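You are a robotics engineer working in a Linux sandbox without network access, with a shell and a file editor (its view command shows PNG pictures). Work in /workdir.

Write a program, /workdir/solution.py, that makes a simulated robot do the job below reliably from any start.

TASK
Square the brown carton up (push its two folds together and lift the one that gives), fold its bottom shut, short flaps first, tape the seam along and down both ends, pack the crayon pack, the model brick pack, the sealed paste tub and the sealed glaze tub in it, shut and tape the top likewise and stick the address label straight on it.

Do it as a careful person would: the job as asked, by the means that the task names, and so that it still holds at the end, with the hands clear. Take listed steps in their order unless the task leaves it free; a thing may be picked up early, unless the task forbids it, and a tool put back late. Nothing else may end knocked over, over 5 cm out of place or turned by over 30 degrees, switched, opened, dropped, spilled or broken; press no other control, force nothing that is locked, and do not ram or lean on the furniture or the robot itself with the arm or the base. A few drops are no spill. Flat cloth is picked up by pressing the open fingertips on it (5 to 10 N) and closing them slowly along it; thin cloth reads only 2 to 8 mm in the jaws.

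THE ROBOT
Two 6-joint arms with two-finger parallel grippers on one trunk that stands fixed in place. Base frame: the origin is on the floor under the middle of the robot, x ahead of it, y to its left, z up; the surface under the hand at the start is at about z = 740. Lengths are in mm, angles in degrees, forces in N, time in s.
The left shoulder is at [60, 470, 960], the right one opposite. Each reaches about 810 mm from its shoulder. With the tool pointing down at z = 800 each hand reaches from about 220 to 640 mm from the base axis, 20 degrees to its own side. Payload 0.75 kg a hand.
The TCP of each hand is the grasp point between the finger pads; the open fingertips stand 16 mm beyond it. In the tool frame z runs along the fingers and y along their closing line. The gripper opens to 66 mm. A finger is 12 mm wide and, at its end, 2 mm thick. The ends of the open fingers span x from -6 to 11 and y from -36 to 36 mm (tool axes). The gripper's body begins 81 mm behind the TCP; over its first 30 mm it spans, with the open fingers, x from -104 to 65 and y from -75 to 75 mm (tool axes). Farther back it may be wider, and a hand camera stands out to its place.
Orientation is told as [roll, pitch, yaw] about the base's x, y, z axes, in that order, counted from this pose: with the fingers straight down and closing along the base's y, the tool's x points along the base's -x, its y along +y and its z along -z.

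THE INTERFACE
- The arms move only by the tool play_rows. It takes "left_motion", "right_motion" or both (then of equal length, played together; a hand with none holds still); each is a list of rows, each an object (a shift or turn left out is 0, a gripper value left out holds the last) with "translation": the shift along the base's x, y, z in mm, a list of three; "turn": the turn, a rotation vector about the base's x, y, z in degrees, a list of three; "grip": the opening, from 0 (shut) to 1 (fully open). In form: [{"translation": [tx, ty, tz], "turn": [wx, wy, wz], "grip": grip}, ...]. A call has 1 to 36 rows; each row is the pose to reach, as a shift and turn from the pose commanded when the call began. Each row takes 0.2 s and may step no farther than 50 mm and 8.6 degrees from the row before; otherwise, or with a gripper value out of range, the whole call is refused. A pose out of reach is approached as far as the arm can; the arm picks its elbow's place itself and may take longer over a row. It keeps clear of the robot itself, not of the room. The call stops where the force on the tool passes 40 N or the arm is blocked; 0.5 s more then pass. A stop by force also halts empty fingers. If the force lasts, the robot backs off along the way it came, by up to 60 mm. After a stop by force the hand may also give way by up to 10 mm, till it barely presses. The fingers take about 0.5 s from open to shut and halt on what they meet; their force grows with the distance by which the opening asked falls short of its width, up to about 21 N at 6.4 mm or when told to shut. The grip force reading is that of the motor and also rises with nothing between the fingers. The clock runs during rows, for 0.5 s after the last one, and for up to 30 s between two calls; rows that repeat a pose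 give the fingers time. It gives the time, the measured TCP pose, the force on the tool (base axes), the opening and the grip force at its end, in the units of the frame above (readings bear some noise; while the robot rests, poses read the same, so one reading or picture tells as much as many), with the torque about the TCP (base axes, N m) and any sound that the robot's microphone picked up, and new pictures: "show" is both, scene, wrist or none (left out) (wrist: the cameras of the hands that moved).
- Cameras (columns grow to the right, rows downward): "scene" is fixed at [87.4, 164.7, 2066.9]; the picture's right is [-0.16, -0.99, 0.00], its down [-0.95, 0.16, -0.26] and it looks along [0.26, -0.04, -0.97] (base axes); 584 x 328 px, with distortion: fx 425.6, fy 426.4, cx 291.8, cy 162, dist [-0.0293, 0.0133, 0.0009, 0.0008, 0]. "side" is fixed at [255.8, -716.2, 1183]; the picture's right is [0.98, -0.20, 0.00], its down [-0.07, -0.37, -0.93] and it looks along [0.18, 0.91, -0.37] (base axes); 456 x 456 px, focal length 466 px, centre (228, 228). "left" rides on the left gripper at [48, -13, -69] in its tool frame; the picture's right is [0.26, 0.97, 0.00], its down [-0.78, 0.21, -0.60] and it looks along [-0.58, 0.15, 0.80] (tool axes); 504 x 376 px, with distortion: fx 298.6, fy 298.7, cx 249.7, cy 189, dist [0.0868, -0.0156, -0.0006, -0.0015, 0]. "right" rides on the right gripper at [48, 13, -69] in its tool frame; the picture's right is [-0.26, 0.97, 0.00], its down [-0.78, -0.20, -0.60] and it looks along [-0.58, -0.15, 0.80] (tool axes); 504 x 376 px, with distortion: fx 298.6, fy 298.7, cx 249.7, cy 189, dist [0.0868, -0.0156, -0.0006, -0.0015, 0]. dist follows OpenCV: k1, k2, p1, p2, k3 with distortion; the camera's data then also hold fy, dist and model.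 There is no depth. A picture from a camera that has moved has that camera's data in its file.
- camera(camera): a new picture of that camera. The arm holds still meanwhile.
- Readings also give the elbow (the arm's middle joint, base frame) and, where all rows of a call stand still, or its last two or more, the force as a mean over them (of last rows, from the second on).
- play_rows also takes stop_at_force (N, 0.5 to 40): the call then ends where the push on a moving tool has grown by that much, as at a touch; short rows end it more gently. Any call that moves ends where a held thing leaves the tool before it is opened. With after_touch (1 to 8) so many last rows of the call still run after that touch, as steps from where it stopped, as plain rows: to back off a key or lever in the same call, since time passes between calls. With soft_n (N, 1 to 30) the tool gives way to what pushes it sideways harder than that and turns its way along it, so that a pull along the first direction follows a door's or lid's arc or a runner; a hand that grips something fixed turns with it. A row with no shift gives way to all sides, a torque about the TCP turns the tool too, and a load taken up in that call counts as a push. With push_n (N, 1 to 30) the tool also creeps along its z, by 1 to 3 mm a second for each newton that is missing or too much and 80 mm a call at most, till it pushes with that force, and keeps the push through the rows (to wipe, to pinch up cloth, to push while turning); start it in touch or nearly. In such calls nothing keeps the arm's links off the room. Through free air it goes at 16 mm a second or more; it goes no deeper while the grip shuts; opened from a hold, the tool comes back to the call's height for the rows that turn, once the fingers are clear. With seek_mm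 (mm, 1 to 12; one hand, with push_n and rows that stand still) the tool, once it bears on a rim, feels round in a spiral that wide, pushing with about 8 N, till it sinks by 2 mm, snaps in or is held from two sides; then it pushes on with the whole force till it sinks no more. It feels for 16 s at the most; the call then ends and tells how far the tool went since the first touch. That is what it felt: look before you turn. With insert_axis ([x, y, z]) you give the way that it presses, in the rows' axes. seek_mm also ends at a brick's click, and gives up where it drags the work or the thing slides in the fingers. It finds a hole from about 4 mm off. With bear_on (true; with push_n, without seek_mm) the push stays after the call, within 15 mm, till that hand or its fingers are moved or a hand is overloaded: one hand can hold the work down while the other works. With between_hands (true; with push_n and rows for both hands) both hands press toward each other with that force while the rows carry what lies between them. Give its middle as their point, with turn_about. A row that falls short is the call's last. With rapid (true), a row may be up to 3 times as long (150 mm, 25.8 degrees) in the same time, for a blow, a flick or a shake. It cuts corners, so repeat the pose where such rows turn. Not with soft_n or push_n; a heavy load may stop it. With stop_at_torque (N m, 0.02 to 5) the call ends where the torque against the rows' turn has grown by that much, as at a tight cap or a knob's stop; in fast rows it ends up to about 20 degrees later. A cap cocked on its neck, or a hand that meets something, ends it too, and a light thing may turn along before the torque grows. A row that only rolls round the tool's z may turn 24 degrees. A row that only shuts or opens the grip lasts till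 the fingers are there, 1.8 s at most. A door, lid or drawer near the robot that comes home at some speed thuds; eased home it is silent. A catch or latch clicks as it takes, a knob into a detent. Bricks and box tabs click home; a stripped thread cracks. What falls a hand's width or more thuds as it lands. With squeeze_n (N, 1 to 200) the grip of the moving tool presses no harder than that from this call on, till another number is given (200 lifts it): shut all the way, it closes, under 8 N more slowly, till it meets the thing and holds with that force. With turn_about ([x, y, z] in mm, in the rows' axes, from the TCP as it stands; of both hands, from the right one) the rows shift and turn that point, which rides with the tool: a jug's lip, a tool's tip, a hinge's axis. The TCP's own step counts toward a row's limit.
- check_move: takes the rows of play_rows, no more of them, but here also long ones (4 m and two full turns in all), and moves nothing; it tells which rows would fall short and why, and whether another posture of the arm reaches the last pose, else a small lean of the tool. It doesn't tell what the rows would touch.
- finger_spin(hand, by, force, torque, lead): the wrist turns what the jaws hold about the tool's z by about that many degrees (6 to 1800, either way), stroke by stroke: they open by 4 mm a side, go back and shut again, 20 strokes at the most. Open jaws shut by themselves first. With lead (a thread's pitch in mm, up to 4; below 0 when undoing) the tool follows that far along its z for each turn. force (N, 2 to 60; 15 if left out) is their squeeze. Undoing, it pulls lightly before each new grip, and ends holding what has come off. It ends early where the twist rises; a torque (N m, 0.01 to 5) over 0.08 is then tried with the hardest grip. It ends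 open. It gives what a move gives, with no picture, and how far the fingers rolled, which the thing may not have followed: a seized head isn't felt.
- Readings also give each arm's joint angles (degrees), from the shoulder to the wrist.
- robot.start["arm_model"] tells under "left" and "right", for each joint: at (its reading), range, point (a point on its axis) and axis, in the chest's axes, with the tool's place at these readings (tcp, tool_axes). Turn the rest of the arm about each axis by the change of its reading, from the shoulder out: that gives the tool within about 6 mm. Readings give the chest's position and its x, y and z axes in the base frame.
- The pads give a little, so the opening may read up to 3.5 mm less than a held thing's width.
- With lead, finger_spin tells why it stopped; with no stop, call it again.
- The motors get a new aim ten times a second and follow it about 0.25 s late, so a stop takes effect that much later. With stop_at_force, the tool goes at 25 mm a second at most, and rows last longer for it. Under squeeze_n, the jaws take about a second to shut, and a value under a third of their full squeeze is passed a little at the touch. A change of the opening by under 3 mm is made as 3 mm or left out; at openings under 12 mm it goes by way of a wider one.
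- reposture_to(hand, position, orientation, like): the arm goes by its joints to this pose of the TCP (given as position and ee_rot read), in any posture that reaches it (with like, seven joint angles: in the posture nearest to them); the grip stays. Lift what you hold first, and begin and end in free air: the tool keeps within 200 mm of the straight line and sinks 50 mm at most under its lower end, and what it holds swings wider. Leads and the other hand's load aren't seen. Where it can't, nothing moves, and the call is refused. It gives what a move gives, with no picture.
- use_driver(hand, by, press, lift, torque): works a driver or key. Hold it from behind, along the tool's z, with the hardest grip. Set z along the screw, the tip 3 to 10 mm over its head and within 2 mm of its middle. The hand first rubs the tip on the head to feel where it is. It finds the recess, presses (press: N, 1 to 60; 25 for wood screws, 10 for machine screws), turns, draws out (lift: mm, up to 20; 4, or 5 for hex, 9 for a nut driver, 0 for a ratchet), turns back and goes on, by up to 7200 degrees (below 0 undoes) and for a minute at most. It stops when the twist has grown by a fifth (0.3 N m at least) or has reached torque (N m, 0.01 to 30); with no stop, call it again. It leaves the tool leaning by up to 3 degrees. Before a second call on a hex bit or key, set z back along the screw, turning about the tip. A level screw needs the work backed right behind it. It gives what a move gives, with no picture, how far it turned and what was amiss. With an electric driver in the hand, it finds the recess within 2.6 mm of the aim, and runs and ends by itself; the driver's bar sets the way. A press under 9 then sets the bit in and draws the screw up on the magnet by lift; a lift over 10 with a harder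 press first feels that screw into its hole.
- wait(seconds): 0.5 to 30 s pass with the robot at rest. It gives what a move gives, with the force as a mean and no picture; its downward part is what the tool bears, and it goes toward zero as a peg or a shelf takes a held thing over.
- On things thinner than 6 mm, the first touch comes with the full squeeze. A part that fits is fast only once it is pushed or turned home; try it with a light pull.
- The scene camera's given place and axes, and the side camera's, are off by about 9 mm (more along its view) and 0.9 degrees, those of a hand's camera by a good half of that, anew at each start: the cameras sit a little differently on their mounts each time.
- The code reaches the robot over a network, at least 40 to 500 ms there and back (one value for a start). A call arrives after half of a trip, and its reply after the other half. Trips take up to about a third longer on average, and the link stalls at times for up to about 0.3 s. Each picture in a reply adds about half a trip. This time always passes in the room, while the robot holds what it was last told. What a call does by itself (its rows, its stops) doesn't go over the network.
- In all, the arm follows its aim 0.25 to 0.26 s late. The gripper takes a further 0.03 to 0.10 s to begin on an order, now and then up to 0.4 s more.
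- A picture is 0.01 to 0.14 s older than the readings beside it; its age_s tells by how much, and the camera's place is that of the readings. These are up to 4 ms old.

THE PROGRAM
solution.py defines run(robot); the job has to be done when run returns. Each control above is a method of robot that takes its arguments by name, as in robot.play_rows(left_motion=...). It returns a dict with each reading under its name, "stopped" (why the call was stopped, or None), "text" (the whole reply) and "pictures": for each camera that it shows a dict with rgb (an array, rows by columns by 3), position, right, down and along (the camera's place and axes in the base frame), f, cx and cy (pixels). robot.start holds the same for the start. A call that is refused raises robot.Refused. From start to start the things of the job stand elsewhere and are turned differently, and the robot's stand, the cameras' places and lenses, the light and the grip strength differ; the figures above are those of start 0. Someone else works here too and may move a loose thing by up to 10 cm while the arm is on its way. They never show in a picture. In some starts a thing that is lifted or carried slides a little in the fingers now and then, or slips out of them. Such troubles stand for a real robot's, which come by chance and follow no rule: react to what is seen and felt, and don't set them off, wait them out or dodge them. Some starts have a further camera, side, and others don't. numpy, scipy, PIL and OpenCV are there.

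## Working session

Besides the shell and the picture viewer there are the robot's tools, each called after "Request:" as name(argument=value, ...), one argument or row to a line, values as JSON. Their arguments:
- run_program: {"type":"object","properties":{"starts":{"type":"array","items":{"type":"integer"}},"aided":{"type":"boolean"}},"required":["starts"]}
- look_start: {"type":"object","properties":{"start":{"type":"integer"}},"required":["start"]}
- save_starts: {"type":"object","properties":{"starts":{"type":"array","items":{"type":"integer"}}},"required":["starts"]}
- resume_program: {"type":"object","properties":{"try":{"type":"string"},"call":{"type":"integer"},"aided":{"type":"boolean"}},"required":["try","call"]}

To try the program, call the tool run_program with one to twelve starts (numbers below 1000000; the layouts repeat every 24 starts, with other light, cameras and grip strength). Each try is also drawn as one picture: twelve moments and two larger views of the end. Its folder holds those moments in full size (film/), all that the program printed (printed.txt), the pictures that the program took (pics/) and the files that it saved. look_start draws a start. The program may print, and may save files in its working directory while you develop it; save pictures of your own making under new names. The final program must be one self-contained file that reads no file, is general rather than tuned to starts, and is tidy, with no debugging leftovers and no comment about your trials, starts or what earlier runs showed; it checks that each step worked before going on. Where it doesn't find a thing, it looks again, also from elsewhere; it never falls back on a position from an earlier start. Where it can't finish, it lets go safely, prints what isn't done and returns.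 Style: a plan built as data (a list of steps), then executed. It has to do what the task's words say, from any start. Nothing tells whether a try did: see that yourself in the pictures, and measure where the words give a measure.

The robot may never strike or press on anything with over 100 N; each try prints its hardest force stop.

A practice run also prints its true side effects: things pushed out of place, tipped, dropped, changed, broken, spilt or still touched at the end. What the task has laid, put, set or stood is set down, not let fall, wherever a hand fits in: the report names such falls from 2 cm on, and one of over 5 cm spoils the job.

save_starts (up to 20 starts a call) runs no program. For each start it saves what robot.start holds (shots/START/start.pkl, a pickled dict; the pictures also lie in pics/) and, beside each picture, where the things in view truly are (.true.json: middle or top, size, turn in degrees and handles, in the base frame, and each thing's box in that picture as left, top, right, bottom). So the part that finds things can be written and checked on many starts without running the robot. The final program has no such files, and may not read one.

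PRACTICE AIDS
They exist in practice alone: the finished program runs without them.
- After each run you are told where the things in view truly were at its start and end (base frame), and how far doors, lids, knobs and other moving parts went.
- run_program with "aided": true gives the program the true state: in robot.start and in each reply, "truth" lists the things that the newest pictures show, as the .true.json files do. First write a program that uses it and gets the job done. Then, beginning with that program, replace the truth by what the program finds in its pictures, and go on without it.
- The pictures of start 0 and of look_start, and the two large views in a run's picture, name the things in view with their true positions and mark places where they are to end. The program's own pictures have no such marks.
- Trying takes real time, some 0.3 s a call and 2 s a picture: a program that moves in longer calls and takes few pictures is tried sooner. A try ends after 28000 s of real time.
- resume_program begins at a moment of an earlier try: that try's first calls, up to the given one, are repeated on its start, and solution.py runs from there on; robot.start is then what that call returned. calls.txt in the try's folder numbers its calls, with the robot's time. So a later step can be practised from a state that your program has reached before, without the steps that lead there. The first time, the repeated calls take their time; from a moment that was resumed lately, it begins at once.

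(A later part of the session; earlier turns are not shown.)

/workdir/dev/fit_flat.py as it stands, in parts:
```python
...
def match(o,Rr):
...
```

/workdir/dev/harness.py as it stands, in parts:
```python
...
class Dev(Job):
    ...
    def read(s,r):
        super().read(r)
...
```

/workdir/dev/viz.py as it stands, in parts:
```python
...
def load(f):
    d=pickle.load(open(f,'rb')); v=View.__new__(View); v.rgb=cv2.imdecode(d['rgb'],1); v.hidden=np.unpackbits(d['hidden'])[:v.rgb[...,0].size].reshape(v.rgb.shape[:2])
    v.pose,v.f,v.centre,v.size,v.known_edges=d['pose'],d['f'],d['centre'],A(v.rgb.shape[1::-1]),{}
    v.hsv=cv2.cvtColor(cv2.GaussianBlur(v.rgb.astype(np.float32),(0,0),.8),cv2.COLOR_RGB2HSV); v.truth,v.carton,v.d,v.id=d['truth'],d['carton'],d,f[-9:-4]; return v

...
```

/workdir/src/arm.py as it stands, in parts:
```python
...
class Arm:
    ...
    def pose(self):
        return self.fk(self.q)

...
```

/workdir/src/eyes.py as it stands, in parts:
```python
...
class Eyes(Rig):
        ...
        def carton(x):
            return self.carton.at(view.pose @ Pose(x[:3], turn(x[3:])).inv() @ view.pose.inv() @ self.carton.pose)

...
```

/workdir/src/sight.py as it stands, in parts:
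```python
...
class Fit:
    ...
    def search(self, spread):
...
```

```bash
cd /workdir; cat > dev/an_wall2.py <<'E'
import sys; sys.path.insert(0,'/workdir/dev')
import os; os.chdir('/workdir/tmp')
from harness import *
import glob
for run in sys.argv[1:]:
    run='/workdir/runs/'+run; L=open(run+'/log.txt').read().splitlines(); T=np.loadtxt(run+'/track.txt')
    marks=[(l.split()[0],int(re.search(r'@(\d+)',l)[1])) for l in L if re.match(r'(\d+|None) \w+.*@',l)]
    heard={int(l.split()[0]):l.split(':')[1] for l in L if re.match(r' +\d+ heard',l)}
    for (k,a),(_,e) in zip(marks,marks[1:]):
        if k not in('12','29') or not glob.glob(run+'/s%d_%d.pkl'%(int(k)+1,e)): continue
        b=pickle.load(open(run+'/s%d_%d.pkl'%(int(k)+1,e),'rb')); R=b.R; F=b.carton.pose.inv(); G=b.grips['tape gun'].inv(); print(run[-12:],k,*[l.strip()[:70] for l in L if re.match(r' +grip (\d+)',l) and a<int(l.split()[1])<e][-1:])
        for t in T[(T[:,0]>a)&(T[:,0]<=e)&(T[:,1]==1)]:
            W,M=(F@R.fk(q)@G for q in(t[3:9],t[3:9]+t[9:15])); lean=lambda P:np.degrees(np.arctan2(-P.R[0,0],-P.R[2,0]))
            if W.p[0]>80 and W.p[0]<140: print('  ',int(t[0]),(W.p-TOP*Z).round(),'%.0f'%lean(W),'read',(M.p-TOP*Z).round(),'%.0f'%lean(M),'J1 %.1f J6 %.1f'%(t[9],t[14]),heard.get(int(t[0]),''))
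E
python3 dev/an_wall2.py 123_start297 121_start300 | sed 's/\. /  /g; s/\.\]/]/g; s/  */ /g; s/\[ /[/g'
```

```text
123_start297 12 grip 372 pitch -1.4 roll -1.0 [3.1 -0.2 0.6] share 0.56/50 err [-1.8
 409 [90 0 12] 16 read [103 4 4] 12 J1 0.1 J6 3.2 
 410 [106 0 12] 30 read [121 6 2] 25 J1 0.3 J6 4.5 
 411 [123 -0 10] 38 read [134 4 1] 35 J1 0.3 J6 3.1 
 412 [132 -0 -0] 48 read [135 1 -6] 47 J1 -0.0 J6 1.2 
 414 [132 -0 -3] 63 read [133 1 -8] 62 J1 -0.1 J6 1.2 
 416 [132 -0 -6] 78 read [132 0 -12] 77 J1 -0.2 J6 1.5 
 418 [125 -0 -6] 78 read [126 -1 -9] 77 J1 -0.1 J6 0.8 rip
 419 [125 -0 -6] 78 read [121 -2 -6] 78 J1 -0.5 J6 -0.1 
 421 [125 -0 -20] 78 read [114 -6 -22] 79 J1 -1.3 J6 -0.7 
 423 [125 -0 -34] 77 read [113 -4 -30] 78 J1 -1.1 J6 -1.3 
 425 [125 -0 -46] 76 read [112 -5 -42] 78 J1 -1.1 J6 -1.5 
 427 [127 0 -46] 60 read [114 -4 -46] 61 J1 -1.0 J6 -1.0 
 429 [127 0 -46] 50 read [115 -3 -47] 51 J1 -0.9 J6 -1.2 
 430 [127 0 -46] 44 read [115 -4 -45] 46 J1 -0.9 J6 -1.9 
 431 [127 0 -46] 38 read [113 -5 -45] 40 J1 -1.0 J6 -2.2 
 432 [127 0 -46] 32 read [112 -4 -46] 34 J1 -1.0 J6 -2.0 
 433 [127 -0 -46] 26 read [114 -4 -46] 28 J1 -0.8 J6 -1.9 
123_start297 12 grip 544 pitch -2.2 roll -0.6 [-3.5 -2.2 -2 ] share 0.57/51 err [1.3
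 578 [90 -0 12] 16 read [92 3 8] 15 J1 -0.1 J6 0.8 rip
 579 [106 -0 12] 30 read [123 9 1] 25 J1 0.5 J6 3.9 rip
 580 [123 0 10] 38 read [133 8 1] 35 J1 0.4 J6 2.3 
 582 [132 0 -0] 48 read [133 5 -5] 47 J1 0.2 J6 1.0 
 584 [132 -0 -3] 63 read [133 5 -10] 62 J1 0.2 J6 1.1 
 586 [132 0 -6] 78 read [133 3 -11] 77 J1 0.1 J6 0.6 
 588 [125 -0 -6] 78 read [124 3 -8] 77 J1 0.1 J6 0.4 
 589 [125 -0 -6] 78 read [122 3 -6] 78 J1 -0.0 J6 0.0 rip
 591 [125 0 -20] 78 read [120 2 -21] 78 J1 -0.2 J6 -0.3 rip
 593 [125 0 -34] 77 read [119 1 -31] 78 J1 -0.3 J6 -0.9 rip
 595 [125 -0 -46] 76 read [119 1 -46] 77 J1 -0.4 J6 -1.2 
 597 [127 -0 -46] 60 read [117 -0 -45] 61 J1 -0.6 J6 -1.5 
 599 [127 0 -46] 50 read [115 -0 -45] 52 J1 -0.6 J6 -2.0 
 601 [127 0 -46] 44 read [115 -1 -44] 46 J1 -0.6 J6 -2.4 
 603 [127 0 -46] 38 read [115 0 -44] 40 J1 -0.5 J6 -2.2 
 604 [127 -0 -46] 32 read [117 0 -46] 34 J1 -0.4 J6 -1.9 
 605 [127 -0 -46] 26 read [119 1 -45] 28 J1 -0.1 J6 -1.7 
123_start297 29 grip 1121 pitch -2.1 roll 2.2 [1.1 -2 -2.3] share 0.66/59 err [-3.3
 1159 [90 -0 12] 16 read [105 5 8] 12 J1 0.4 J6 3.9 
 1160 [106 0 12] 30 read [123 7 4] 25 J1 0.7 J6 4.4 
 1161 [123 0 10] 38 read [134 5 4] 35 J1 0.5 J6 3.0 
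 1162 [132 -0 0] 48 read [135 3 -4] 47 J1 0.2 J6 1.2 
 1164 [132 0 -3] 63 read [135 2 -8] 62 J1 0.1 J6 1.3 
 1166 [132 -0 -6] 78 read [133 1 -10] 76 J1 0.0 J6 1.9 
 1168 [125 -0 -6] 78 read [130 2 -8] 77 J1 0.4 J6 0.8 rip
 1170 [125 -0 -6] 78 read [125 0 -6] 77 J1 -0.0 J6 0.3 
 1172 [125 -0 -20] 78 read [123 0 -20] 78 J1 -0.2 J6 0.5 rip
 1174 [125 0 -34] 77 read [122 0 -34] 77 J1 -0.2 J6 -0.0 rip
 1176 [125 0 -46] 76 read [122 -0 -43] 76 J1 -0.2 J6 -0.5 snap, rip
 1178 [127 0 -46] 60 read [118 -1 -44] 61 J1 -0.6 J6 -1.0 
 1180 [127 0 -46] 50 read [117 -1 -44] 51 J1 -0.5 J6 -1.3 
 1182 [127 -0 -46] 44 read [116 -1 -44] 46 J1 -0.5 J6 -1.6 
 1183 [127 -0 -46] 38 read [118 -0 -44] 39 J1 -0.3 J6 -1.5 
 1184 [127 -0 -46] 32 read [119 1 -45] 34 J1 -0.2 J6 -1.5 
 1185 [127 0 -46] 26 read [122 1 -44] 27 J1 -0.0 J6 -1.6 
121_start300 12 grip 380 pitch -2.4 roll 2.5 [-5.7 -2.7 0.2] share 0.63/56 err [0.1 
 412 [90 -0 12] 16 read [99 1 8] 12 J1 -0.6 J6 3.3 rip
 413 [106 -0 12] 30 read [123 3 1] 24 J1 -0.2 J6 5.6 
 414 [123 0 10] 38 read [134 -0 6] 34 J1 -0.1 J6 3.5 
 415 [132 0 -0] 48 read [134 -4 2] 46 J1 -0.5 J6 1.4 
 417 [132 -0 -3] 63 read [134 -4 -3] 61 J1 -0.4 J6 1.4 
 419 [132 -0 -6] 78 read [133 -3 -8] 76 J1 -0.3 J6 1.3 
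 421 [125 0 -6] 78 read [122 -6 0] 77 J1 -0.8 J6 -0.1 
 422 [125 0 -6] 78 read [120 -6 3] 78 J1 -0.9 J6 -0.9 
 424 [125 0 -20] 78 read [120 -6 2] 81 J1 -0.6 J6 -3.8 
 426 [125 -0 -34] 77 read [120 -6 -1] 82 J1 -0.3 J6 -6.1 
 428 [125 -0 -46] 76 read [122 -6 -8] 82 J1 0.1 J6 -7.3 
 430 [127 -0 -46] 60 read [123 -6 -41] 60 J1 -0.7 J6 -0.7 rip
 432 [127 -0 -46] 50 read [124 -5 -41] 50 J1 -0.6 J6 -0.2 
 434 [127 -0 -46] 44 read [123 -6 -40] 44 J1 -0.7 J6 0.1 
 435 [127 0 -46] 38 read [125 -4 -40] 38 J1 -0.4 J6 -0.2 snap
121_start300 29 grip 941 pitch -0.4 roll 1.9 [-2.1 -3.6 4 ] share 0.68/62 err [-1.7 
 972 [90 0 12] 16 read [94 1 10] 14 J1 -0.2 J6 1.7 rip
 973 [106 0 12] 30 read [122 6 2] 25 J1 0.5 J6 4.0 
 974 [123 -0 10] 38 read [136 6 1] 34 J1 0.4 J6 3.3 
 975 [132 0 0] 48 read [135 3 -4] 47 J1 0.1 J6 1.3 
 977 [132 0 -3] 63 read [135 3 -9] 62 J1 0.2 J6 1.1 
 979 [132 0 -6] 78 read [133 2 -11] 76 J1 0.1 J6 1.3 
 981 [125 0 -6] 78 read [126 2 -9] 77 J1 0.1 J6 1.0 
 982 [125 0 -6] 78 read [125 3 -10] 77 J1 0.2 J6 1.1 rip
 984 [125 -0 -20] 78 read [125 3 -21] 77 J1 0.2 J6 0.6 rip
 986 [125 0 -34] 77 read [125 3 -35] 77 J1 0.1 J6 -0.0 
 988 [125 -0 -46] 76 read [125 4 -46] 76 J1 0.3 J6 -0.2 rip
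 990 [127 -0 -46] 60 read [125 2 -46] 60 J1 0.0 J6 -0.5 
 992 [127 0 -46] 50 read [125 3 -47] 50 J1 0.1 J6 -0.5 
 994 [127 -0 -46] 44 read [125 1 -46] 44 J1 -0.0 J6 -0.6 
 995 [127 -0 -46] 38 read [126 2 -46] 38 J1 0.1 J6 -0.8 snap
```

```bash
cd /workdir; wc -l src/*.py
```

```text
   377 src/arm.py
   124 src/carton.py
   236 src/eyes.py
   191 src/find.py
   651 src/job.py
   274 src/moves.py
    56 src/plan.py
   242 src/sight.py
    96 src/things.py
   100 src/world.py
  2347 total
```

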